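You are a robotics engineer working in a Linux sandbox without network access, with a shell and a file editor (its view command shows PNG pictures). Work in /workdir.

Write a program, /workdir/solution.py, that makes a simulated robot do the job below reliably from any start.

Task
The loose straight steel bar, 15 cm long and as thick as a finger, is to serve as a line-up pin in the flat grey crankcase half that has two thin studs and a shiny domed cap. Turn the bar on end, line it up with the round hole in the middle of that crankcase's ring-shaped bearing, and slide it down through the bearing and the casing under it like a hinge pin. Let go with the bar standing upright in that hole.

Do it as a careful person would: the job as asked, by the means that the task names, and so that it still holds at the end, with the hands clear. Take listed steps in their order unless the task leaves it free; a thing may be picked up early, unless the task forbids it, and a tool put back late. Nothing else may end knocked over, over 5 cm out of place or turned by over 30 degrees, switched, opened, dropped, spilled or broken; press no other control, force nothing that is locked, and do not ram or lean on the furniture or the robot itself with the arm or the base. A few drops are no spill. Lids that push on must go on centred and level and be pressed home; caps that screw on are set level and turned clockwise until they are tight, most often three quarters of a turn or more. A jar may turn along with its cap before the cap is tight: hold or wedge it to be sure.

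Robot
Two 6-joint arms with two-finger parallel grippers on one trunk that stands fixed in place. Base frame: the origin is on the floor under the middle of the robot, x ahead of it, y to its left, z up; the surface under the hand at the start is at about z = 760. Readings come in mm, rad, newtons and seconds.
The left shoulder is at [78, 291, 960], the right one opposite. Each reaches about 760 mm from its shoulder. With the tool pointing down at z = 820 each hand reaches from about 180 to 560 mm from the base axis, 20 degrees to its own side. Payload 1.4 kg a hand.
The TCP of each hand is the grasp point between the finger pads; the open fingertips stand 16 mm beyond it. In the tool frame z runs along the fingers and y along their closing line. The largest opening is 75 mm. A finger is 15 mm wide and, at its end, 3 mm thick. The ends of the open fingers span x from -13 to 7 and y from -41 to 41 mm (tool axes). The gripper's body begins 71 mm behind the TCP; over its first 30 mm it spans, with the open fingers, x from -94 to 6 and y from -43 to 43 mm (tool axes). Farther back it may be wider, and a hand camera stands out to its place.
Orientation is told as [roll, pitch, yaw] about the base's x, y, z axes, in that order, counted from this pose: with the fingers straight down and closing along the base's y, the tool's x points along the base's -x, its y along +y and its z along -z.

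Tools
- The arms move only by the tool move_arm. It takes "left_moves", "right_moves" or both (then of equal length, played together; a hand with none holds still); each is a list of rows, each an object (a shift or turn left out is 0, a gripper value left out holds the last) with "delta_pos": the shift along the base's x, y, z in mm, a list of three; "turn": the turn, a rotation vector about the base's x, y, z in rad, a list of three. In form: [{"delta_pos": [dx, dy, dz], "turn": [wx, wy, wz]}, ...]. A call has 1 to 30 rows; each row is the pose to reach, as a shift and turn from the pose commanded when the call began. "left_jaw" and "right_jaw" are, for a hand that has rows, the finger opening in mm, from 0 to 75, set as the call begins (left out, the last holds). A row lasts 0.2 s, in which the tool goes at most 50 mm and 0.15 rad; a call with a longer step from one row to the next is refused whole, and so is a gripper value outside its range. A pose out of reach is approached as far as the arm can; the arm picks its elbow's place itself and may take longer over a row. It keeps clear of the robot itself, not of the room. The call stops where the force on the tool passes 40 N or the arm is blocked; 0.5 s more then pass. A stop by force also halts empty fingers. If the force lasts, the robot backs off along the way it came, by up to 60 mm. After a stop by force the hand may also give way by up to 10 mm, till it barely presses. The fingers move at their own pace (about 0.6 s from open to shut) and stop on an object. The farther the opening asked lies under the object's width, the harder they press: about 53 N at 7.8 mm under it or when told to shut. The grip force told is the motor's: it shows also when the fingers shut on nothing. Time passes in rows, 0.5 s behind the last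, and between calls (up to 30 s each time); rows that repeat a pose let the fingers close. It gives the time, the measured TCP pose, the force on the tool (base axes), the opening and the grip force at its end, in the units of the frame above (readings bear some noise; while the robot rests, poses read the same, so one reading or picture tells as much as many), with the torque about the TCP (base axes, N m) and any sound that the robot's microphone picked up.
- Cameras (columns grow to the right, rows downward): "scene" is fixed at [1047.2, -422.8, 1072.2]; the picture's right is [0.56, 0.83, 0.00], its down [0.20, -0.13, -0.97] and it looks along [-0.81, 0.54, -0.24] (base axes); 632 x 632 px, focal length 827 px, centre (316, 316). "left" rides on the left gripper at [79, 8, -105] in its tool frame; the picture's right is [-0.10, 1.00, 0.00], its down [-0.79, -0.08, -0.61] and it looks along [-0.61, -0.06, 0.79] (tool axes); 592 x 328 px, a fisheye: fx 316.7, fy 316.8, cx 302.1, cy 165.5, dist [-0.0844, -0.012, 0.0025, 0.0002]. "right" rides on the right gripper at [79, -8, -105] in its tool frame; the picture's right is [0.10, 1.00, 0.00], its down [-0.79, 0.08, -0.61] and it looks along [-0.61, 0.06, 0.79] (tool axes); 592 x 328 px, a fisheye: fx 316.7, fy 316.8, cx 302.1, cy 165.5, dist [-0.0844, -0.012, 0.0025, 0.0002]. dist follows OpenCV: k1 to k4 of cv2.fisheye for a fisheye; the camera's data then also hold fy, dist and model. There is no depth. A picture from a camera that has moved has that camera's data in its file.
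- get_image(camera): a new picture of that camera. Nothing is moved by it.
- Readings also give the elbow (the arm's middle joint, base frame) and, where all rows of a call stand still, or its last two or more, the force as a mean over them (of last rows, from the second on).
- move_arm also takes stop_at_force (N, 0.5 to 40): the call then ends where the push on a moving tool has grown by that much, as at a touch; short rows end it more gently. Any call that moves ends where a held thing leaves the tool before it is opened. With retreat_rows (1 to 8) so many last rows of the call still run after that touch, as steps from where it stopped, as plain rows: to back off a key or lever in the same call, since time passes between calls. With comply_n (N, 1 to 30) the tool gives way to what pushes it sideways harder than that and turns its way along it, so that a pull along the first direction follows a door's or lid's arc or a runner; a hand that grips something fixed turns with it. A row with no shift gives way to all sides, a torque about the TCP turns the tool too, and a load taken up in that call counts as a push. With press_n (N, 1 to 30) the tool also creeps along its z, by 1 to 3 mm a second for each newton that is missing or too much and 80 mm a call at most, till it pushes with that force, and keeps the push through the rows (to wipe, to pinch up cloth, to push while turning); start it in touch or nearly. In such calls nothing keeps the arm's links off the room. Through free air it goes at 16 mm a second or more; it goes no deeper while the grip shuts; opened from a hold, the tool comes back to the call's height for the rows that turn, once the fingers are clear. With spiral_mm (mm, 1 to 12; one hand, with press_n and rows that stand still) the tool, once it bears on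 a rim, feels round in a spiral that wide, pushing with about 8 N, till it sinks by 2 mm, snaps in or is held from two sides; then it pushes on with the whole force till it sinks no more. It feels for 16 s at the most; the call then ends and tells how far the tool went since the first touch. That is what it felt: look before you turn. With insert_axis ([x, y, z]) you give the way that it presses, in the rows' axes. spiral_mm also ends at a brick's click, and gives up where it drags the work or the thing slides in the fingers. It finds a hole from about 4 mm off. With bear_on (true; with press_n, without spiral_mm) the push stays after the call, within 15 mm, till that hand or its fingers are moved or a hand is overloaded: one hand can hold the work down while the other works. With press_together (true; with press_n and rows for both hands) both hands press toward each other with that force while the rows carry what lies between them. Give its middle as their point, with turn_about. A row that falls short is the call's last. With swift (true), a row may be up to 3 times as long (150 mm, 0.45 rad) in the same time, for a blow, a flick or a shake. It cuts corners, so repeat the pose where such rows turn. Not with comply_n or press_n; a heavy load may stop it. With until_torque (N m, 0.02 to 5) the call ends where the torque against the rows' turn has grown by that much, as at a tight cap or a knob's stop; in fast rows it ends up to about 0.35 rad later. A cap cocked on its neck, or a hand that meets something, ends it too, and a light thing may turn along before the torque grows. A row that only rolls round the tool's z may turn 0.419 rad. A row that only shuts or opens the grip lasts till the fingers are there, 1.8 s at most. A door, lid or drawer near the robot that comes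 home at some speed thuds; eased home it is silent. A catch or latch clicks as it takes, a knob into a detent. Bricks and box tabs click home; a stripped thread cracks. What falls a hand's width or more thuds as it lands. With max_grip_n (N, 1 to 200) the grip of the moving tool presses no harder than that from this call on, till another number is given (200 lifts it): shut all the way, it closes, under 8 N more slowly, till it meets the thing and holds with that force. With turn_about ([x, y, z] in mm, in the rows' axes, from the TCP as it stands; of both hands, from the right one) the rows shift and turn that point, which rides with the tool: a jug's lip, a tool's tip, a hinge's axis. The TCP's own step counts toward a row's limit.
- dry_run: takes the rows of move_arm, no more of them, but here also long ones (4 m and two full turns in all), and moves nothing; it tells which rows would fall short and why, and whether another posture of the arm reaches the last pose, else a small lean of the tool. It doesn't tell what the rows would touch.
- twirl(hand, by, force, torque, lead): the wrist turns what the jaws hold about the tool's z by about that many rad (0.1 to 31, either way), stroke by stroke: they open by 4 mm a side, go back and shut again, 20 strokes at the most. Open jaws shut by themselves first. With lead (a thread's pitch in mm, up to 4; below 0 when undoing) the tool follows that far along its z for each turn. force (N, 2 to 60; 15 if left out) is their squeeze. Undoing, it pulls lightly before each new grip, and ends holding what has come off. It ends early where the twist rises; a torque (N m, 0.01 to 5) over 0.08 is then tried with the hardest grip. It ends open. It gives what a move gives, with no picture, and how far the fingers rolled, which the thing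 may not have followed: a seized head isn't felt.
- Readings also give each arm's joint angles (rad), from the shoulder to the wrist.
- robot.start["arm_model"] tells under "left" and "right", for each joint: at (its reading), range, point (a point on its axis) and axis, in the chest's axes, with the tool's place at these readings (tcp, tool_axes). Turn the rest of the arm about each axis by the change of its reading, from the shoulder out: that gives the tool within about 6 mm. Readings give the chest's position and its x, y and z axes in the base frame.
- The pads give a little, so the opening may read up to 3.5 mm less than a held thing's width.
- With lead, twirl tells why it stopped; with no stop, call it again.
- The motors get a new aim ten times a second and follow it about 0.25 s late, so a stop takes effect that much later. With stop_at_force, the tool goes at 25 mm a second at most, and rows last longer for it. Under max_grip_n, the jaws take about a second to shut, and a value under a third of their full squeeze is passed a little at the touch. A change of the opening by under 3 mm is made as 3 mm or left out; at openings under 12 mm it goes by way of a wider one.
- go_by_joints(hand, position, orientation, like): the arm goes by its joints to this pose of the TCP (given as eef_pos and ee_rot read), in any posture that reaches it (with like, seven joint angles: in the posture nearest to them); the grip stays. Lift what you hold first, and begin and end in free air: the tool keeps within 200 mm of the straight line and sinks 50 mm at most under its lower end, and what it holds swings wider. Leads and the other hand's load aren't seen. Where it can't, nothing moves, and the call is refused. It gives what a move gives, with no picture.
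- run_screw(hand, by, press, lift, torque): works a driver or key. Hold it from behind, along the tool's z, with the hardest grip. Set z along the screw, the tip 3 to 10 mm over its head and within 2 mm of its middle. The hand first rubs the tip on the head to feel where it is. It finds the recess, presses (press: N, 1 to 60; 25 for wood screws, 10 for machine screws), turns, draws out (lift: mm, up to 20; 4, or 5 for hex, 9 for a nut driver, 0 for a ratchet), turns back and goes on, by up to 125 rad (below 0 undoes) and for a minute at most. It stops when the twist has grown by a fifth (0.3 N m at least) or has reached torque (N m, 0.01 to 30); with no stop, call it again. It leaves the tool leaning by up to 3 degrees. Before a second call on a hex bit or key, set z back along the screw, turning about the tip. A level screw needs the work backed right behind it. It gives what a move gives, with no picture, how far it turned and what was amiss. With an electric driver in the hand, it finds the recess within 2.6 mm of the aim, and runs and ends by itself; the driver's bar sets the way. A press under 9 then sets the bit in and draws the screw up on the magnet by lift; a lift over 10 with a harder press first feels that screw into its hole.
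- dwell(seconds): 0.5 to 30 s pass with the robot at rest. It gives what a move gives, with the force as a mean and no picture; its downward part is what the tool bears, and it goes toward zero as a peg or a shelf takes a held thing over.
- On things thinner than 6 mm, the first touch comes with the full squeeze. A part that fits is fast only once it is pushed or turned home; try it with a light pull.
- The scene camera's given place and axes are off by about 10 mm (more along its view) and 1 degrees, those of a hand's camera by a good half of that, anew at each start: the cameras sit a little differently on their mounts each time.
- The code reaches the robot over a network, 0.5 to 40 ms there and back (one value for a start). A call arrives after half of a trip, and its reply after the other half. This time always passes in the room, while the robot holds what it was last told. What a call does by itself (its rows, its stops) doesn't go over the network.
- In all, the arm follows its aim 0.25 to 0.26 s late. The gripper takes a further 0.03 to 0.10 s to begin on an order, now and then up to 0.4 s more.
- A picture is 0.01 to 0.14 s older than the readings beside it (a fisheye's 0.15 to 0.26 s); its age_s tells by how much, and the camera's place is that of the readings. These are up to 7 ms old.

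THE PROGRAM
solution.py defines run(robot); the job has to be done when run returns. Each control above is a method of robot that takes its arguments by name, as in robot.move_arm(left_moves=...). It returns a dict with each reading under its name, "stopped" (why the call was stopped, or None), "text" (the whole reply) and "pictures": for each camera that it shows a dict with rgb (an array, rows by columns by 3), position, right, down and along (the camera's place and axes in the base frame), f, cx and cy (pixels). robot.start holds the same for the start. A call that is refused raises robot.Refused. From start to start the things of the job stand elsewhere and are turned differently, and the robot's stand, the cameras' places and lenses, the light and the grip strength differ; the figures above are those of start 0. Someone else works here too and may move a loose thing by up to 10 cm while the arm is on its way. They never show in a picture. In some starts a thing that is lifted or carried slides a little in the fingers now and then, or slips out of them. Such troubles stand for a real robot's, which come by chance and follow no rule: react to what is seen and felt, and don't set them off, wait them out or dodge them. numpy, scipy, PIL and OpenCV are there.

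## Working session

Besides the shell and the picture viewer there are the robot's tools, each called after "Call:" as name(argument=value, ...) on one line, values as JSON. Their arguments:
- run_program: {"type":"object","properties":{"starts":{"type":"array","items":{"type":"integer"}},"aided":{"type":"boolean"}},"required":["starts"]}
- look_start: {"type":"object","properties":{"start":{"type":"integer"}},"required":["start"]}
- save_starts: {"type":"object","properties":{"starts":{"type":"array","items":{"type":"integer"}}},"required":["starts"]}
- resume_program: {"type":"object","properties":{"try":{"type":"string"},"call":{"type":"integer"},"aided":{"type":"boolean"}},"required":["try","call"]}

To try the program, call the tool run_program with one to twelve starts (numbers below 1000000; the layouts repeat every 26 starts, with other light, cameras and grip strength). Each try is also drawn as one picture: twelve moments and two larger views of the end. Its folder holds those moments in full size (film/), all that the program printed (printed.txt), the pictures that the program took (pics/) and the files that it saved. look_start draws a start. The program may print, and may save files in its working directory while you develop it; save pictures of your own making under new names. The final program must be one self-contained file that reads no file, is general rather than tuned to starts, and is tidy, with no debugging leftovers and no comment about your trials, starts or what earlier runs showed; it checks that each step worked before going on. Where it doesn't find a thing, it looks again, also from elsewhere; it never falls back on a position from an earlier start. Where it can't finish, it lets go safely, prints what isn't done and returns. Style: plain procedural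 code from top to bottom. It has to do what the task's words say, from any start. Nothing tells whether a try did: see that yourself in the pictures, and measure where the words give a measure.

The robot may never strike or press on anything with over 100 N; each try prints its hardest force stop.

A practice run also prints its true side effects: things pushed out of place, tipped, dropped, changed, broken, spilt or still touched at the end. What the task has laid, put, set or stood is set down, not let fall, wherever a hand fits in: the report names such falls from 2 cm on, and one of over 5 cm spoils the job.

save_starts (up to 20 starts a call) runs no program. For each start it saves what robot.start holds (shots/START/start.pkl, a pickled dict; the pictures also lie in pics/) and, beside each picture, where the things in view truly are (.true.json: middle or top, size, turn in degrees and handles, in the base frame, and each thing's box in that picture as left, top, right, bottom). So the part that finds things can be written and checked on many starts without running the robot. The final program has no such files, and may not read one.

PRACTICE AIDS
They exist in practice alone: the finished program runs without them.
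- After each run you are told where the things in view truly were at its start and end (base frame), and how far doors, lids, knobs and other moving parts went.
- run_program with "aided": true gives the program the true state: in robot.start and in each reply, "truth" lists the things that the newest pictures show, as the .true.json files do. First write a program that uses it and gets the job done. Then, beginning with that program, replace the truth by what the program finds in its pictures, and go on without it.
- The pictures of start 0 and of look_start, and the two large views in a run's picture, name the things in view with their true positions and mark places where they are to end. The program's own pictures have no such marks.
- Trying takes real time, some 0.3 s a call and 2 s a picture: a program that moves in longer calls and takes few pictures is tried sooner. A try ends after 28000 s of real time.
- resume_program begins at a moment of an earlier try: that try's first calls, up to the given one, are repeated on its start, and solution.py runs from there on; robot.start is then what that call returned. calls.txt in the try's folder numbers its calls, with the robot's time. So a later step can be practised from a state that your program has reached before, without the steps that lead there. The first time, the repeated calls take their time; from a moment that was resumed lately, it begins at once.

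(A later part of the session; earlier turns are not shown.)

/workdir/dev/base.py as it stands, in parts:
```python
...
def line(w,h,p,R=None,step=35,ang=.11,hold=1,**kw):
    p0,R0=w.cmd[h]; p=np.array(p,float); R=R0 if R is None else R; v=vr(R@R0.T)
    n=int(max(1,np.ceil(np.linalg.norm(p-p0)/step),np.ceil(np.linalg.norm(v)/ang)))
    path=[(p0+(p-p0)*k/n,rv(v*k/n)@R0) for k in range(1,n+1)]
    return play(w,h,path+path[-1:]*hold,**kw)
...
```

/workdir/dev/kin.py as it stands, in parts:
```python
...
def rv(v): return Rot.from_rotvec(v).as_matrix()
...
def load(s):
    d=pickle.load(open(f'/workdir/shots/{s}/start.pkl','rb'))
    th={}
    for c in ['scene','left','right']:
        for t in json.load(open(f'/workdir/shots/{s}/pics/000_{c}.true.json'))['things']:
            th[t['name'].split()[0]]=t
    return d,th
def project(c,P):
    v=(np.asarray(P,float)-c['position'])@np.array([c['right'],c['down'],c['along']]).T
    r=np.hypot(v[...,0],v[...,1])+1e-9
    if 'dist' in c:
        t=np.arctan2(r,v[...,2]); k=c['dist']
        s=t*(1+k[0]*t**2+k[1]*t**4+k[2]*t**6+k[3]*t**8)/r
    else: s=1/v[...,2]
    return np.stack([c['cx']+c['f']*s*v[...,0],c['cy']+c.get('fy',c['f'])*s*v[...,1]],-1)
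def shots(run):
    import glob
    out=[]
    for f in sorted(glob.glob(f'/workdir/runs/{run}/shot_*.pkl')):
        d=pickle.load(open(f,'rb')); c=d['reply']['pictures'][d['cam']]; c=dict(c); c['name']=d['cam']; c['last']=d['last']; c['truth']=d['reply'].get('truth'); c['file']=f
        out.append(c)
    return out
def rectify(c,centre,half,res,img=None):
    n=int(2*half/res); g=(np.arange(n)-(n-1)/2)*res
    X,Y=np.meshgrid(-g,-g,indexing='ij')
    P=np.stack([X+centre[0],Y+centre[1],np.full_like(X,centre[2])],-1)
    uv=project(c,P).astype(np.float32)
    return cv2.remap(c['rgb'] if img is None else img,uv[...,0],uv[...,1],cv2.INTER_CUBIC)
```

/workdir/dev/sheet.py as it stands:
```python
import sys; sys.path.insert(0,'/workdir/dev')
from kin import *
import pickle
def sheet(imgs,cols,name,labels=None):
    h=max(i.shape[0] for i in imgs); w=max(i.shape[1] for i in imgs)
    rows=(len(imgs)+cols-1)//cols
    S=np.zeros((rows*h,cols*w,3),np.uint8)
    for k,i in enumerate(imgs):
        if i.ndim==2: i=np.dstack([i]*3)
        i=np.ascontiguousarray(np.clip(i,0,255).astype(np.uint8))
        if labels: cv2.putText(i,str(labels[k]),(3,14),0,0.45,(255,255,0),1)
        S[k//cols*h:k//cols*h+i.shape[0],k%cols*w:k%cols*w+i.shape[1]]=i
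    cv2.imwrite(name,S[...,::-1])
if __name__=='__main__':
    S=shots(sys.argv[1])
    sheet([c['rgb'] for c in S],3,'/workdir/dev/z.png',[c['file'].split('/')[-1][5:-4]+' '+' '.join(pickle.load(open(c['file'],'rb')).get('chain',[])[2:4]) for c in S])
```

View /workdir/dev/z.png

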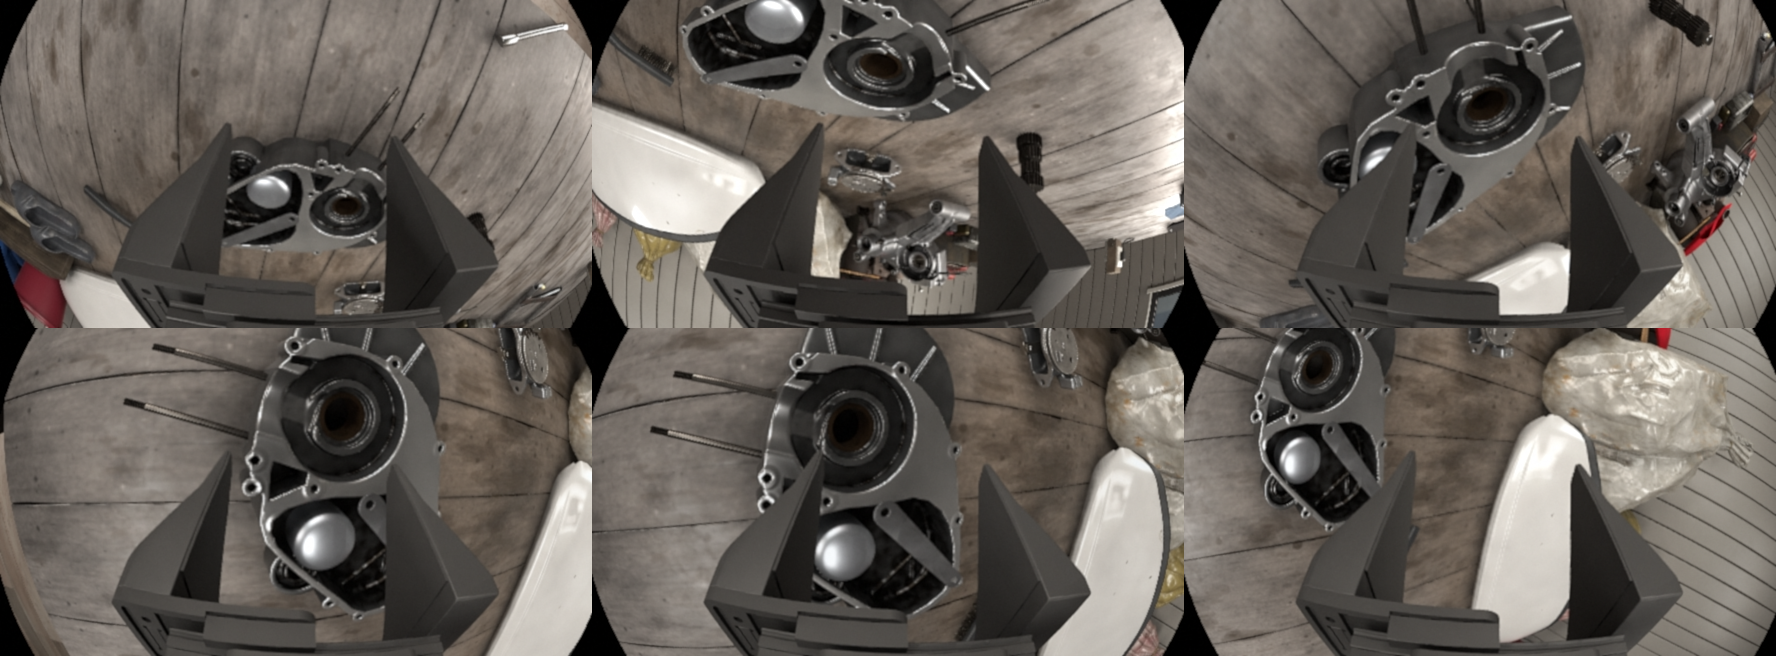

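```bash
cd /workdir/dev; cat > t2.py <<'E'
from kin import *
from sheet import sheet
import glob
out=[]
for h in ('left','right'):
    ims=[];
    for s in range(26):
        d,_=load(s); c=d['pictures'][h]; ims.append(c['rgb'].astype(float).mean(2))
        if s<3: print(h,c['cx'],c['cy'],c['f'],c['rgb'].shape,c['dist'])
    ims=np.array(ims)
    g=np.array([np.hypot(cv2.Sobel(i,-1,1,0),cv2.Sobel(i,-1,0,1)) for i in ims]).mean(0)
    im=np.dstack([np.clip(ims.mean(0)*1.2+g*1.0,0,255)]*3).astype(np.uint8)
    im=cv2.resize(im,None,fx=1.5,fy=1.5)
    for x in range(0,592,50): cv2.line(im,(int(x*1.5),0),(int(x*1.5),492),(255,255,0),1); cv2.putText(im,str(x),(int(x*1.5),12),0,0.4,(255,0,0))
    for y in range(0,328,50): cv2.line(im,(0,int(y*1.5)),(888,int(y*1.5)),(255,255,0),1)
    out.append(im)
sheet(out,2,'z.png')
print(set((load(s)[0]['pictures'][h]['rgb'].shape) for s in range(26) for h in ('left','right','scene')))
print([ (round(load(s)[0]['pictures']['left']['cx']),round(load(s)[0]['pictures']['left']['cy']),round(load(s)[0]['pictures']['left']['f'])) for s in range(26)])
E
python3 t2.py
```

```text
left 302.1 165.5 316.7 (328, 592, 3) [-0.0844 -0.012   0.0025  0.0002]
left 302.1 165.5 316.7 (328, 592, 3) [-0.0844 -0.012   0.0025  0.0002]
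left 302.1 165.5 316.7 (328, 592, 3) [-0.0844 -0.012   0.0025  0.0002]
right 302.1 165.5 316.7 (328, 592, 3) [-0.0844 -0.012   0.0025  0.0002]
right 302.1 165.5 316.7 (328, 592, 3) [-0.0844 -0.012   0.0025  0.0002]
right 302.1 165.5 316.7 (328, 592, 3) [-0.0844 -0.012   0.0025  0.0002]
{(632, 632, 3), (328, 592, 3)}
[(302, 166, 317), (302, 166, 317), (302, 166, 317), (302, 166, 317), (302, 166, 317), (302, 166, 317), (302, 166, 317), (302, 166, 317), (302, 166, 317), (302, 166, 317), (302, 166, 317), (302, 166, 317), (302, 166, 317), (302, 166, 317), (302, 166, 317), (302, 166, 317), (302, 166, 317), (302, 166, 317), (302, 166, 317), (302, 166, 317), (302, 166, 317), (302, 166, 317), (302, 166, 317), (302, 166, 317), (302, 166, 317), (302, 166, 317)]
```

View /workdir/dev/z.png

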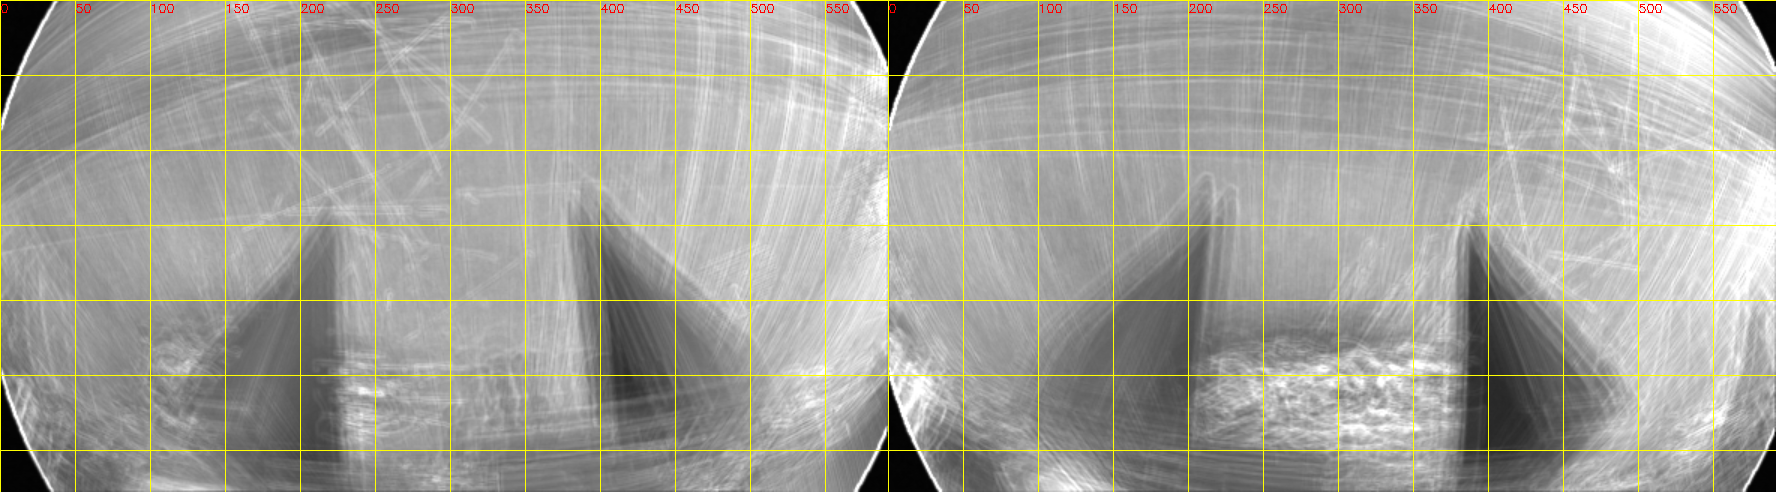

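```bash
cd /workdir/dev; cat > vis0.py <<'E'
from kin import *
from sheet import sheet
import glob, pickle
from scipy import ndimage, optimize
FING=[np.array([(205,112),(238,118),(240,268),(368,268),(375,118),(400,112),(525,245),(525,328),(75,328),(80,250)])]
def freemask():
    m=np.zeros((328,592),np.uint8); cv2.circle(m,(302,166),300,1,-1); cv2.fillPoly(m,FING,0); return m.astype(np.float32)
FREE=freemask()
def bore_of(c):
    for t in c['truth'] or []:
        if t['name'].startswith('stator'): return np.array(t['top'][:2]+[760.])
        if t['name'].startswith('domed') and t.get('centre'): return np.array(t['centre'])*[1,1,0]+[5,105,760]
def chain(c): return pickle.load(open(c['file'],'rb')).get('chain',[])
def moved(c,x,pivot):
    """camera after turning the world view about pivot by x[:3] and shifting by x[3:]"""
    d=dict(c); R=rv(x[:3])
    d['position']=pivot+R@(np.array(c['position'])-pivot)+x[3:]
    for k in ('right','down','along'): d[k]=R@np.array(c[k])
    return d
def hp(c,s1=0.7,s2=6):
    g=np.log(c['rgb'].astype(np.float32).mean(2)+12)
    return cv2.GaussianBlur(g,(0,0),s1)-cv2.GaussianBlur(g,(0,0),s2)
E
cat > t3.py <<'E'
from vis0 import *
S=shots('004_start4')
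b=np.array([607,-57,760.])
ims=[]
for c in (S[3],S[4],S[2]):
    r=rectify(c,b+[10,-50,58],170,0.55); ims.append(r)
sheet(ims,3,'z.png')
E
python3 t3.py
```

```text
(no output)
```

View /workdir/dev/z.png

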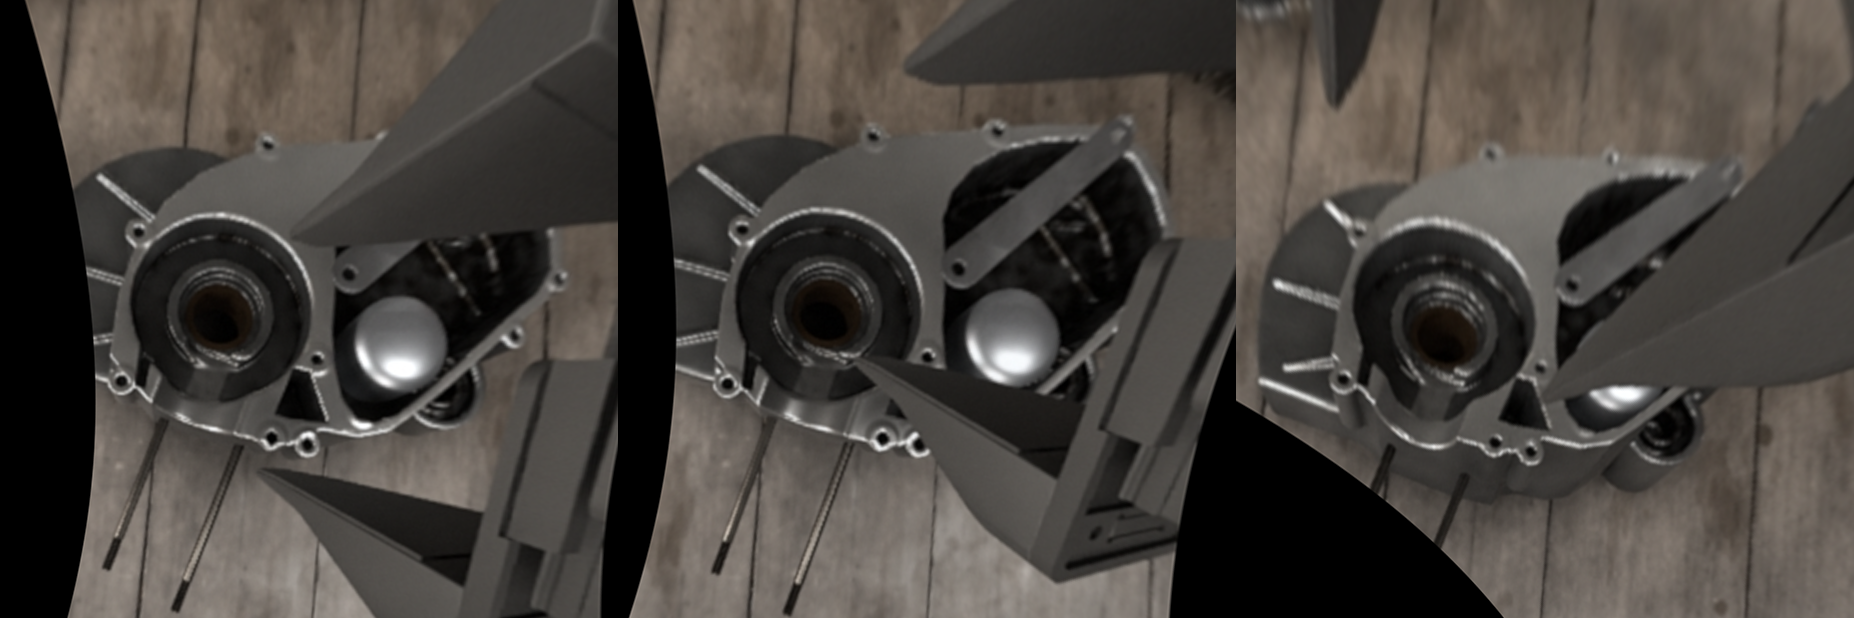

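```bash
cd /workdir/dev; cat > t4.py <<'E'
from vis0 import *
import time
views=[]
for run in sorted(glob.glob('/workdir/runs/008*')):
    run=run.split('/')[-1]
    for c in shots(run):
        ch=chain(c)
        if c['name']!='scene' and (ch[2]=='find_case' or ch[2]=='set_in_bore'):
            c['bore']=bore_of(c); c['run']=run; views.append(c)
for c in shots('004_start4')[:6]:
    c['bore']=np.array([607,-57,760.]); c['run']='004'; views.append(c)
print(len(views))
res=1.0; half=160; C=np.array([10,-55,58.])
def grid():
    n=int(2*half/res); g=(np.arange(n)-(n-1)/2)*res
    X,Y=np.meshgrid(-g,-g,indexing='ij'); return np.stack([X+C[0],Y+C[1],np.full_like(X,C[2])],-1)
G=grid()
OUT=np.array([(50,52),(75,25),(100,-20),(103,-95),(102,-168),(60,-188),(12,-195),(-22,-165),(-70,-95),(-85,-50),(-80,-22),(-58,-10),(-45,20),(-54,58),(-40,66),(0,60)],float)
face=np.zeros(G.shape[:2],np.uint8)
topx=lambda P:np.stack([C[1]-P[:,1],C[0]-P[:,0]],-1)/res+(G.shape[0]-1)/2
cv2.fillPoly(face,[topx(OUT).round().astype(np.int32)],1)
cv2.circle(face,tuple(topx(np.array([[0,0.]]))[0].round().astype(int).tolist()),43,0,-1)
cv2.fillPoly(face,[topx(np.array([(5,-75),(-45,-75),(-45,-100),(-5,-155),(20,-178),(65,-170),(70,-155)],float)).round().astype(np.int32)],0)
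def warp(c,img,P):
    uv=project(c,P).astype(np.float32); return cv2.remap(img,uv[...,0],uv[...,1],cv2.INTER_LINEAR)
for c in views: c['hp']=hp(c); c['x']=np.zeros(6); c['hp2']=hp(c,1.8,9)
cam=lambda c:moved(c,c['x'],c['bore']+C)
ref=views[-2]; ref['x'][3:5]=[-(10+(308.5-303)*.55),-(-50+(308.5-210)*.55)]
ref2=views[-3]; ref2['x'][3:5]=[-(10+(308.5-305)*.55),-(-50+(308.5-222)*.55)]
def mean(vs,key):
    W=np.array([warp(cam(c),FREE,G+c['bore']) for c in vs]); I=np.array([warp(cam(c),c[key],G+c['bore']) for c in vs])
    return (W*I).sum(0)/(W.sum(0)+1e-6), W.sum(0)>0.5
def coarse(c,T,M):
    best=(-1,)
    for a in np.radians(np.arange(-6,7,2)):
        d=moved(c,np.array([0,0,a,0,0,0]),c['bore']+C)
        I=warp(d,c['hp2'],G+c['bore'])*warp(d,FREE,G+c['bore'])
        I=np.pad(I,40); r=cv2.matchTemplate(I,(T*M).astype(np.float32),cv2.TM_CCORR)
        i,j=np.unravel_index(r.argmax(),r.shape)
        if r.max()>best[0]: best=(r.max(),a,i-40,j-40)
    c['x']=np.array([0,0,best[1],best[2]*res,best[3]*res,0])
def refine(c,T,M,key,step=2):
    sel=M.copy(); sel[::step]&=True
    idx=np.nonzero(M[::step,::step]); P=G[::step,::step][idx]+c['bore']; t=T[::step,::step][idx]
    uv=project(cam(c),P); ok=ndimage.map_coordinates(FREE,uv.T[::-1],order=1)>0.99
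    if ok.sum()<300: c['ncc']=0; return
    P=P[ok]; t=t[ok]; t=(t-t.mean())/t.std()
    def f(x):
        v=ndimage.map_coordinates(c[key],project(moved(c,x,c['bore']+C),P).T[::-1],order=1)
        v=(v-v.mean())/v.std()
        dp=moved(c,x,c['bore']+C)['position']-c['position']
        return np.r_[(v-t),x[:3]/0.04*1.0,dp/12*1.0]
    r=optimize.least_squares(f,c['x'],x_scale=[.01]*3+[1]*3,diff_step=None,loss='soft_l1',max_nfev=25)
    c['x']=r.x; c['ncc']=1-np.mean(f(r.x)[:-6]**2)/2; c['n']=ok.mean()
use=[ref,ref2]
for it in range(4):
    T2,M=mean(use,'hp2'); T,M=mean(use,'hp'); M&=face>0
    for c in views:
        if it==0 and c is not ref and c is not ref2: coarse(c,T2,M)
        if it<2: refine(c,T2,M,'hp2',3)
        refine(c,T,M,'hp')
    use=[c for c in views if c['ncc']>0.5]
    print(it,len(use),np.round([c['ncc'] for c in views],2))
for c in views: print(c['run'],c['name'],np.degrees(c['x'][:3]).round(1),(cam(c)['position']-c['position']).round(0),round(c['ncc'],2))
pickle.dump([{k:v for k,v in c.items() if k not in('hp','hp2')} for c in views],open('views.pkl','wb'))
E
time python3 t4.py
```

```text
40
0 31 [0.66 0.37 0.5  0.73 0.69 0.7  0.69 0.63 0.77 0.63 0.18 0.13 0.65 0.57
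 0.48 0.58 0.3  0.44 0.15 0.15 0.14 0.67 0.58 0.72 0.71 0.6  0.72 0.66
 0.71 0.67 0.69 0.65 0.53 0.72 0.66 0.65 0.77 0.97 0.97 0.78]
1 35 [0.92 0.5  0.65 0.96 0.91 0.87 0.92 0.86 0.91 0.87 0.28 0.12 0.91 0.72
 0.61 0.85 0.82 0.67 0.26 0.22 0.11 0.84 0.85 0.91 0.92 0.93 0.95 0.85
 0.92 0.92 0.84 0.94 0.91 0.86 0.94 0.86 0.92 0.8  0.75 0.85]
2 35 [0.93 0.53 0.67 0.96 0.91 0.87 0.92 0.87 0.91 0.87 0.27 0.11 0.91 0.72
 0.63 0.86 0.84 0.7  0.27 0.21 0.1  0.83 0.86 0.91 0.93 0.93 0.95 0.85
 0.92 0.93 0.84 0.94 0.91 0.86 0.94 0.87 0.92 0.79 0.75 0.85]
3 35 [0.93 0.53 0.67 0.96 0.91 0.87 0.92 0.88 0.91 0.87 0.27 0.11 0.91 0.72
 0.63 0.86 0.84 0.7  0.27 0.21 0.1  0.83 0.86 0.91 0.93 0.93 0.95 0.85
 0.92 0.93 0.84 0.95 0.91 0.86 0.94 0.87 0.92 0.79 0.75 0.85]
008_start0 right [ 4.5 -0.2 -3.3] [-4.  2. -8.] 0.93
008_start0 left [-1.1 -7.1 -3.1] [ 15. -14. -33.] 0.53
008_start0 left [-0.8 -3.2 -6.6] [ 27. -13.  -7.] 0.67
008_start1 right [ 1.8 -0.3 -4.8] [-8. 16. -2.] 0.96
008_start1 right [ 1.1 -0.1 -5. ] [-12.  18.  -1.] 0.91
008_start1 right [-0.  -0.5 -6.1] [-33.   6.  -1.] 0.87
008_start10 right [ 1.5 -2.8 -3. ] [ -4.   1. -13.] 0.92
008_start10 right [ 0.4 -2.2 -3.9] [-3. 16. -8.] 0.88
008_start10 right [-0.4 -0.7 -4.4] [-28.  16.  -0.] 0.91
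008_start11 right [ 1.3  6.9 -6.3] [ 9. 21. 36.] 0.87
008_start11 left [ 2.8 -0.9  2.2] [ 2. 24.  5.] 0.27
008_start11 left [ 0.9 -0.8 -5.7] [32.  3.  5.] 0.11
008_start13 right [ 2.9 -4.3 -4.2] [-10.   5. -22.] 0.91
008_start13 left [-1.6 -2.9 -7.4] [ 15.  28. -16.] 0.72
008_start13 left [-0.2 -2.2 -8.4] [29. -9. -2.] 0.63
008_start17 right [-0.5  8.  -4.2] [-2. 13. 42.] 0.86
008_start17 right [-1.8  7.  -4.9] [-6.  6. 30.] 0.84
008_start17 right [-1.8  5.9 -6.2] [-19.  -8.  14.] 0.7
008_start18 right [0.3 0.4 0.2] [ -4. -12.   2.] 0.27
008_start18 left [ 0.8  0.4 -0.3] [ 6. 29.  5.] 0.21
008_start18 left [ 2.1 -2.8 -6.2] [ 9. -4. 10.] 0.1
008_start2 right [ 6.  -3.3 -2.2] [-12. -15. -12.] 0.83
008_start2 right [ 1.4 -2.9 -3.6] [-11.  18. -11.] 0.86
008_start2 right [ 1.  -3.6 -4.1] [-35.  10. -10.] 0.91
008_start22 right [ 0.9  0.4 -2.7] [3. 1. 1.] 0.93
008_start23 right [ 2.  -1.6 -2. ] [-17.   6. -12.] 0.93
008_start23 right [ 1.9 -0.5 -2.5] [ 1.  4. -4.] 0.95
008_start23 right [ 1.7 -4.2 -4.2] [-23.  15. -12.] 0.85
008_start4 right [-3.1 -0.3  0.8] [-13.   4.  -0.] 0.92
008_start4 right [-3.4 -1.3  0.3] [-5.  5. -3.] 0.93
008_start4 right [-4.2 -1.7 -0.3] [-14.  13.  10.] 0.84
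008_start6 right [ 1.8 -2.1 -6.5] [ -2.  20. -14.] 0.95
008_start6 right [ 3.8 -3.6 -6.5] [ -6.  25. -19.] 0.91
008_start6 right [ 1.9 -2.7 -7.9] [-38.  20. -10.] 0.86
004 right [-1.4 -0.9  1.9] [-7.  8. -4.] 0.94
004 right [-3.5 -2.7 -0.6] [-3.  5. -8.] 0.87
004 right [-3.2 -1.8  0.5] [-12.   4.  -9.] 0.92
004 right [-1.9  0.2 -0.6] [-11.  11.  -1.] 0.79
004 right [-3.6  1.9 -0.8] [-4. 13. -3.] 0.75
004 right [-4.2  3.  -2.2] [9. 9. 0.] 0.85
real	0m15.983s
user	0m24.957s
sys	0m1.914s
```

```bash
cd /workdir/dev; cat > t5.py <<'E'
from vis0 import *
views=[c for c in pickle.load(open('views.pkl','rb')) if c['ncc']>0.78]
C=np.array([10,-55,58.])
a=np.radians(5.3)
def meanview(z,res,half,C2):
    n=int(2*half/res); g=(np.arange(n)-(n-1)/2)*res
    X,Y=np.meshgrid(-g,-g,indexing='ij'); G=np.stack([X+C2[0],Y+C2[1],np.full_like(X,z)],-1)@rv([0,0,-a]).T
    I=0;W=0
    for c in views:
        uv=project(moved(c,c['x'],c['bore']+C),G+c['bore']).astype(np.float32)
        w=cv2.remap(FREE,uv[...,0],uv[...,1],cv2.INTER_LINEAR)[...,None]
        I=I+w*cv2.remap(c['rgb'],uv[...,0],uv[...,1],cv2.INTER_CUBIC); W=W+w
    im=np.clip(255*(I/(W+1e-6)/200)**0.7,0,255).astype(np.uint8)
    im=np.ascontiguousarray(im)
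    ov=im.copy()
    for v in range(-300,301,20):
        r=int(round((C2[0]-v)/res+(n-1)/2)); q=int(round((C2[1]-v)/res+(n-1)/2))
        cv2.line(ov,(0,r),(n,r),(0,255,255),1); cv2.line(ov,(q,0),(q,n),(0,255,255),1)
        cv2.putText(im,str(v),(0,r-2),0,0.4,(255,255,0)); cv2.putText(im,str(v),(q+2,10),0,0.4,(255,255,0))
    return cv2.addWeighted(im,0.8,ov,0.2,0)
im=meanview(58,0.25,150,[15,-60])[140:1080]
cv2.imwrite('z.png',meanview(58,0.25,150,[15,-60])[:1060,:,::-1])
E
time python3 t5.py
```

```text
real	0m7.539s
user	0m7.063s
sys	0m0.972s
```

View /workdir/dev/z.png

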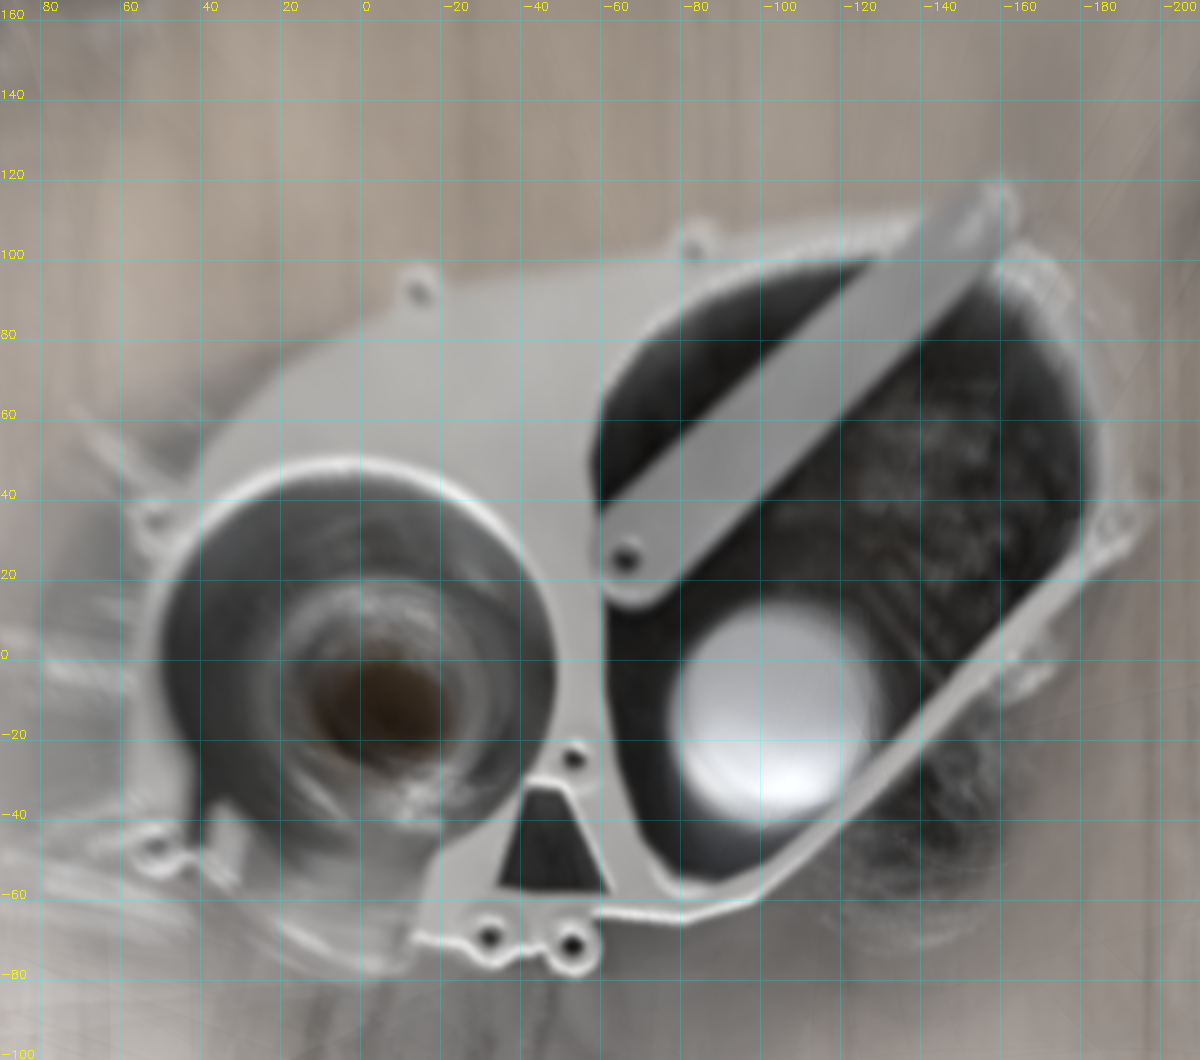

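```bash
cd /workdir/dev; cat > t6.py <<'E'
from vis0 import *
views=[c for c in pickle.load(open('views.pkl','rb')) if c['ncc']>0.5]
C=np.array([10,-55,58.]); a=np.radians(5.3)
# cameras in the case frame
cams=[]
for c in views:
    d=moved(c,c['x'],c['bore']+C); d['position']=d['position']-c['bore']; d=moved(d,np.array([0,0,a,0,0,0]),np.zeros(3)); d['hp']=hp(c,0.6,4)
    d['nom']=dict(position=np.array(c['position'])-c['bore'],right=c['right'],down=c['down'],along=c['along']); cams.append(d)
F=np.array([(35,51),(-47,51),(-25,-54),(-69.5,-32.5),(-71.5,-53),(92,-15),(102.5,-83.5),(25,-66.5),(35,-188),(-2,-163),(-57,-36),(-57,-61),(-33,-46),(36,-61),(98,-128),(110,-158)],float)
F=np.c_[F,np.full(len(F),58.)]
g=np.arange(-12,12.1,0.5); X,Y=np.meshgrid(g,g,indexing='ij'); PG=np.stack([X,Y,0*X],-1)
def warp(c,img,P):
    uv=project(c,P).astype(np.float32); return cv2.remap(img,uv[...,0],uv[...,1],cv2.INTER_CUBIC)
for it in range(5):
    obs=[]
    for j,f in enumerate(F):
        ok=[i for i,c in enumerate(cams) if warp(c,FREE,PG+f).min()>0.9]
        pat={i:warp(cams[i],cams[i]['hp'],PG+f) for i in ok}
        T=np.mean(list(pat.values()),0)[9:-9,9:-9]
        for i in ok:
            r=cv2.matchTemplate(pat[i],T,cv2.TM_CCOEFF_NORMED); u,v=np.unravel_index(r.argmax(),r.shape)
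            if r.max()>0.6 and 0<u<18 and 0<v<18:
                du=(r[u+1,v]-r[u-1,v])/2/(2*r[u,v]-r[u+1,v]-r[u-1,v]); dv=(r[u,v+1]-r[u,v-1])/2/(2*r[u,v]-r[u,v+1]-r[u,v-1])
                obs.append((i,j,*project(cams[i],f+[(u+du-9)*.5,(v+dv-9)*.5,0])))
    obs=np.array(obs); I=obs[:,0].astype(int); J=obs[:,1].astype(int); n=len(cams)
    def res(z):
        P=z[6*n:].reshape(-1,3); out=[];pri=[]
        for i,c in enumerate(cams):
            d=moved(c,z[6*i:6*i+6],C); out.append((project(d,P[J[I==i]])-obs[I==i,2:]).ravel()/0.3)
            dR=Rot.from_matrix(np.array([d[k] for k in('right','down','along')]).T@np.array([c['nom'][k] for k in('right','down','along')])).as_rotvec()
            pri.append(np.r_[dR/0.06,(d['position']-c['nom']['position'])/16])
        gauge=[(P[2,:2]-F[2,:2])*10,(P[:7,2]-58)/1.0,(P[7:,2]-58)/4,[(np.arctan2(*(P[6]-P[1])[:2])-np.arctan2(*(F[6]-F[1])[:2]))*1000]]
        return np.concatenate(out+pri+gauge)
    r=optimize.least_squares(res,np.r_[np.zeros(6*n),F.ravel()],x_scale=np.r_[np.tile([.01]*3+[1]*3,n),np.ones(F.size)],loss='soft_l1',max_nfev=12)
    cams=[moved(c,r.x[6*i:6*i+6],C) for i,c in enumerate(cams)]; F=r.x[6*n:].reshape(-1,3)
    print(it,len(obs),np.median(np.abs(r.fun[:2*len(obs)]))*0.3)
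print(np.c_[F.round(1),np.bincount(J)])
print(np.bincount(I))
pickle.dump(cams,open('cams.pkl','wb'))
E
time python3 t6.py
cat > t7.py <<'E'
from vis0 import *
import sys
cams=pickle.load(open('cams.pkl','rb'))
def meanview(z,res,half,C2,cams=cams):
    n=int(2*half/res); g=(np.arange(n)-(n-1)/2)*res
    X,Y=np.meshgrid(-g,-g,indexing='ij'); G=np.stack([X+C2[0],Y+C2[1],np.full_like(X,z)],-1)
    I=0;W=0
    for c in cams:
        uv=project(c,G).astype(np.float32)
        w=cv2.remap(FREE,uv[...,0],uv[...,1],cv2.INTER_LINEAR)[...,None]
        I=I+w*cv2.remap(c['rgb'],uv[...,0],uv[...,1],cv2.INTER_CUBIC); W=W+w
    im=np.clip(255*(np.maximum(I,0)/(W+1e-6)/200)**0.7,0,255).astype(np.uint8)
    im=np.ascontiguousarray(im)
    ov=im.copy()
    for v in range(-300,301,20):
        r=int(round((C2[0]-v)/res+(n-1)/2)); q=int(round((C2[1]-v)/res+(n-1)/2))
        cv2.line(ov,(0,r),(n,r),(0,255,255),1); cv2.line(ov,(q,0),(q,n),(0,255,255),1)
        cv2.putText(im,str(v),(0,r-2),0,0.4,(255,255,0)); cv2.putText(im,str(v),(q+2,10),0,0.4,(255,255,0))
    return cv2.addWeighted(im,0.8,ov,0.2,0)
if __name__=='__main__':
    cv2.imwrite('z.png',meanview(58,0.25,150,[-20,-60])[:860,:,::-1])
E
python3 t7.py
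```

```text
0 368 0.17317115035076824
1 387 0.1279476559195416
2 396 0.11030234254778293
3 402 0.10533518723848091
4 410 0.10199566547879613
[[  33.    49.1   57.8   31. ]
 [ -47.8   49.6   58.5   28. ]
 [ -25.   -54.    58.3   33. ]
 [ -69.9  -31.9   58.7   28. ]
 [ -71.5  -51.9   58.    27. ]
 [  92.   -17.7   57.7   28. ]
 [ 103.3  -86.3   56.9   24. ]
 [  23.8  -68.    59.5   32. ]
 [  38.  -191.    56.7    9. ]
 [   0.  -164.8   57.3   12. ]
 [ -56.9  -34.8   58.3   33. ]
 [ -56.7  -60.4   58.    31. ]
 [ -32.5  -45.9   57.7   33. ]
 [  38.5  -63.    58.1   30. ]
 [  98.9 -129.5   58.5   17. ]
 [ 114.6 -162.2   57.2   14. ]]
[14 13 11 14 13 12 12 14 12 14 14 10 13 15 13 10 10 13 14 10 15 12  8 13
 13 12 15 12  9 10 11  7  7  5 10]
real	0m46.014s
user	0m49.933s
sys	0m0.200s
```

View /workdir/dev/z.png

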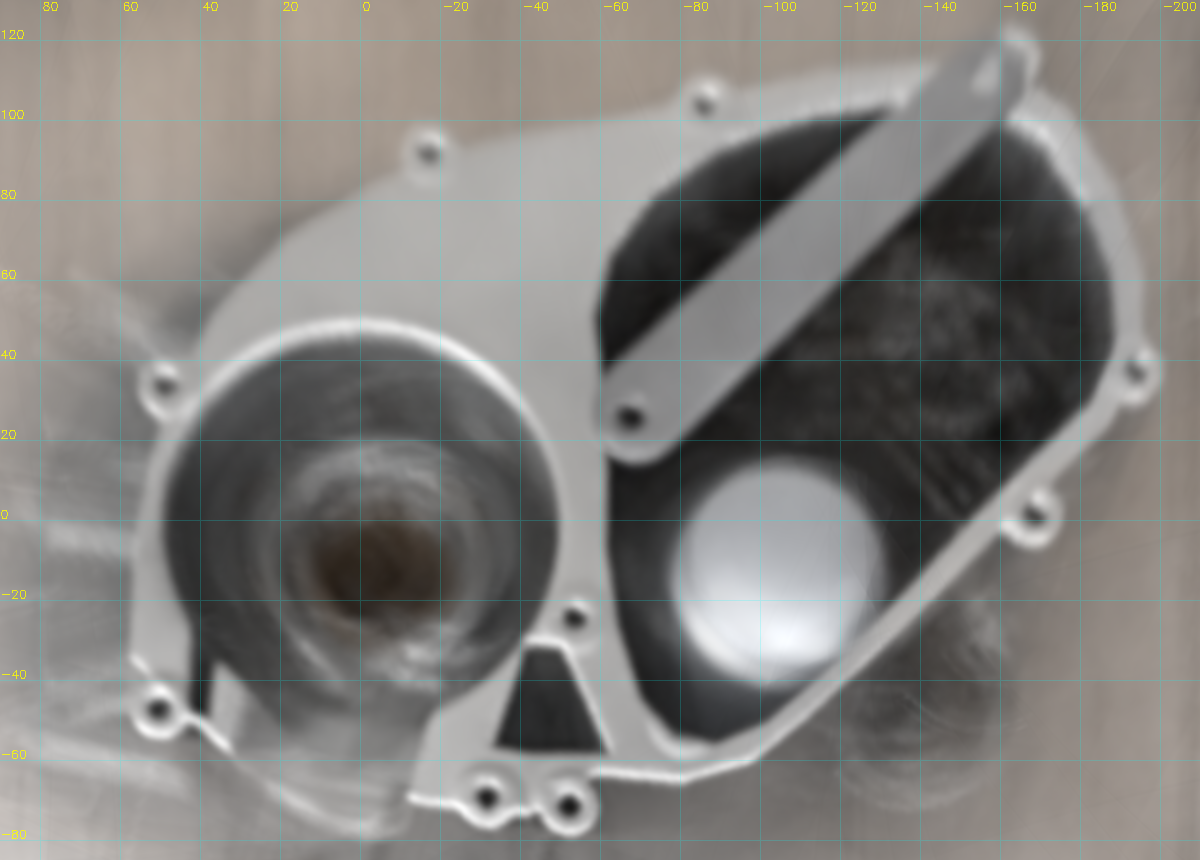

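```bash
cd /workdir/dev; cat > t8.py <<'E'
from t7 import *
ims=[meanview(z,0.25,45,[0,0]) for z in (46,42,38,34)]
sheet(ims,4,'z.png',[46,42,38,34])
ims=[meanview(z,0.7,210,[-30,-40]) for z in (30,10)]
sheet(ims,2,'z2.png',[30,10])
E
python3 t8.py
```

```text
(no output)
```

View /workdir/dev/z.png

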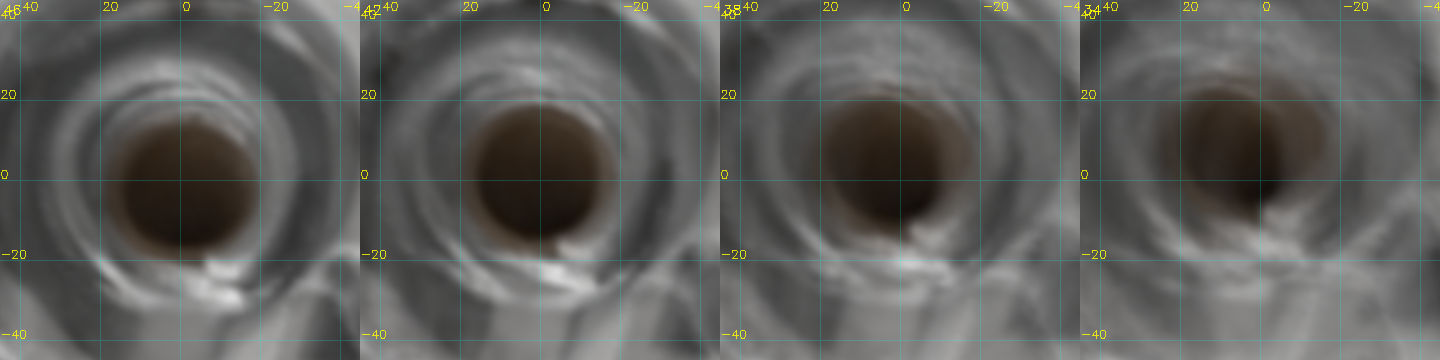

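View /workdir/dev/z2.png

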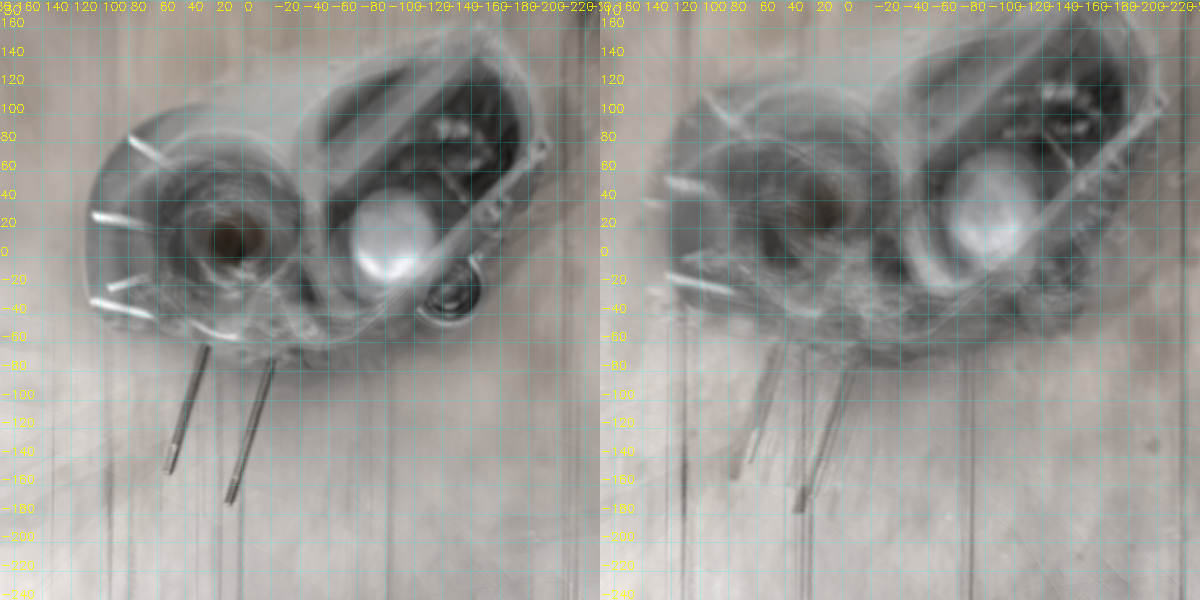

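```bash
cd /workdir/dev; cat > t9.py <<'E'
from vis0 import *
np.set_printoptions(precision=1,suppress=True,linewidth=150)
cams=pickle.load(open('cams.pkl','rb'))
for c in cams:
    A=np.array([c[k] for k in('right','down','along')]).T; N=np.array([c['nom'][k] for k in('right','down','along')]).T
    dR=Rot.from_matrix(A@N.T).as_rotvec()
    print(c['run'][4:],c['name'][0],c['nom']['position'],'dp',c['position']-c['nom']['position'],'dR base',np.degrees(dR),'cam',np.degrees(N.T@dR))
E
python3 t9.py
```

```text
start0 r [-257.  -135.   352.3] dp [ 6.6 -5.   1.2] dR base [2.2 0.3 0.5] cam [1.1 1.4 1.5]
start0 l [-227.6  116.5  248. ] dp [-0.5 -9.9  2.2] dR base [ 1.  -4.8 -1.1] cam [-3.8  0.3  3.2]
start0 l [-56.6 248.4 242.4] dp [  0.2 -13.6   9.1] dR base [ 1.4 -4.9 -1.5] cam [1.2 0.4 5.2]
start1 r [-256.6  -86.5  349.2] dp [-2.8  4.7 -1.9] dR base [ 0.2 -0.5 -0.5] cam [-0.6 -0.1  0.5]
start1 r [-237.7  -99.7  247.2] dp [-5.   3.6 -2.1] dR base [ 0.1 -0.4 -0.9] cam [-0.4 -0.9  0.4]
start1 r [ -78.6 -242.7  249.4] dp [-10.7   2.2  -2.2] dR base [-0.5 -0.5 -1.1] cam [ 0.9 -1.   0. ]
start10 r [-255.6  -36.3  350. ] dp [-0.4 -0.8  1.2] dR base [-1.5 -1.5  0.8] cam [-1.5  0.4 -1.7]
start10 r [-245.9  -80.2  246.8] dp [-0.6  1.2  5.2] dR base [-1.3 -0.9  0.7] cam [-0.5 -0.  -1.7]
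start10 r [ -97.  -235.5  248.8] dp [-4.7  7.7  5.6] dR base [-1.4  0.2  0.9] cam [ 1.1  1.1 -0.6]
start11 r [-305.6  -36.5  350.9] dp [6.9 1.1 3.9] dR base [ 0.9  3.6 -2.3] cam [ 2.6 -2.8  2.1]
start13 r [-256.9  -84.9  350.4] dp [-4.8  2.2 -1.8] dR base [-0.4 -2.7 -0.4] cam [-2.6  0.7 -0.1]
start13 l [-218.5  132.4  250.1] dp [ -2.4  14.2 -11.1] dR base [-1.4 -3.  -2.4] cam [-2.1 -3.4  1. ]
start13 l [-41.4 249.4 237.1] dp [ 3.  -5.3 17.7] dR base [ 2.2 -3.6 -3.4] cam [ 1.2 -2.2  4.8]
start17 r [-305.1 -136.6  349.7] dp [ 0.1 -7.8  4.6] dR base [ 0.6  4.1 -0.9] cam [ 3.5 -2.2  1. ]
start17 r [-234.2 -107.2  247.7] dp [ 2.9 -9.3  4.1] dR base [-1.1  3.6 -1.4] cam [3.2 1.7 1.7]
start17 r [ -69.5 -245.   238.4] dp [-2.3 -4.1 -4.2] dR base [-0.9  3.9 -1.7] cam [0.7 1.1 4.1]
start2 r [-205.9  -39.   350.4] dp [-6.8 -1.8  6. ] dR base [ 0.5 -1.7  1.7] cam [-0.7  2.3 -0.7]
start2 r [-245.1  -87.2  246.3] dp [-7.8  0.9  5. ] dR base [-0.1 -1.   1.3] cam [-0.9  1.  -1. ]
start2 r [ -88.9 -238.5  250. ] dp [-8.2 -2.2  2.4] dR base [-0.1 -1.6  1.4] cam [-0.4  0.5 -2. ]
start22 r [-206.9  -86.   350.3] dp [  6.7 -11.9 -10.3] dR base [ 0.4 -1.1  1.8] cam [-0.2  2.  -0.7]
start23 r [-307.6 -136.6  350.3] dp [ -9.2 -11.   -8.6] dR base [ 0.7 -1.8  2. ] cam [-0.7  2.6 -0.6]
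start23 r [-231.9 -108.1  247.2] dp [  9.  -10.5   3.4] dR base [0.4 0.2 2. ] cam [-1.3  1.5 -0.5]
start23 r [ -69.7 -246.7  239.7] dp [8.1 3.5 4.1] dR base [ 0.1 -1.4  1.8] cam [-0.7  0.5 -2.1]
start4 r [-206.5  -87.5  348.4] dp [-8.  -8.8 -8.4] dR base [-3.8 -1.6  5.1] cam [-0.6  2.3 -6.1]
start4 r [-236.1 -106.8  247.8] dp [ 2.9 -8.8  4. ] dR base [-4.9 -0.8  4.5] cam [ 1.2  2.  -6.3]
start4 r [ -72.6 -245.4  248.1] dp [ 8.7  9.2 10. ] dR base [-4.6 -1.6  4.8] cam [ 3.5  3.8 -4.5]
start6 r [-307.1 -135.1  349.7] dp [ 5.4  6.3 -4.8] dR base [-0.1 -1.7 -2.5] cam [-2.5 -1.   1.5]
start6 r [-236.1 -107.9  250.6] dp [-2.6 11.9 -3.4] dR base [ 1.6 -2.1 -2.4] cam [-0.8 -3.2  1.3]
start6 r [ -70.7 -244.2  240.7] dp [-13.8  11.8  -2.1] dR base [ 0.8 -1.3 -2.7] cam [ 1.1 -2.8  0.3]
 r [-285.9  -99.5  335.2] dp [ 1.2 -3.5  0.7] dR base [-3.4 -0.6  6.1] cam [-0.2  1.1 -7. ]
 r [-204.   -76.2  221.7] dp [ 3.  -8.5  4.9] dR base [-5.2 -1.   4.2] cam [ 1.4  2.2 -6.3]
 r [-187.     1.9  246.3] dp [-11.   -5.4  -9.5] dR base [-4.8 -1.7  4.7] cam [-1.4  2.2 -6.4]
 r [-79.4   9.  279.1] dp [-19.6   7.2  -7.6] dR base [-3.5 -1.9  5.1] cam [-2.2  3.5 -5. ]
 r [-64.3  11.  293.2] dp [-11.6   6.9  -9. ] dR base [-4.1 -0.   4.2] cam [-1.9  1.4 -5.4]
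 r [-107.2   -1.1  396.2] dp [ -7.1   1.6 -12. ] dR base [-4.7 -0.3  2.3] cam [-1.2  1.5 -4.8]
```

```bash
cd /workdir/dev; cat > t10.py <<'E'
from vis0 import *
ims=[];lab=[]
for run in ['008_start2','008_start4','008_start11','008_start13','008_start17','008_start18','008_start23']:
    S=[c for c in shots(run) if chain(c)[2]=='measure_bar']
    for c in (S[0],S[1],S[-4],S[-3],S[-2],S[-1]):
        b=bore_of(c); uv=project(c,b+[0,0,100]).astype(int)
        im=np.pad(c['rgb'],((150,150),(150,150),(0,0)))[uv[1]+150-125:uv[1]+150+125,uv[0]+150-125:uv[0]+150+125][::-1,::-1]
        ims.append(im); lab.append(run[9:]+' '+c['file'][-13:-4])
sheet(ims,6,'z.png',lab)
E
python3 t10.py
```

```text
(no output)
```

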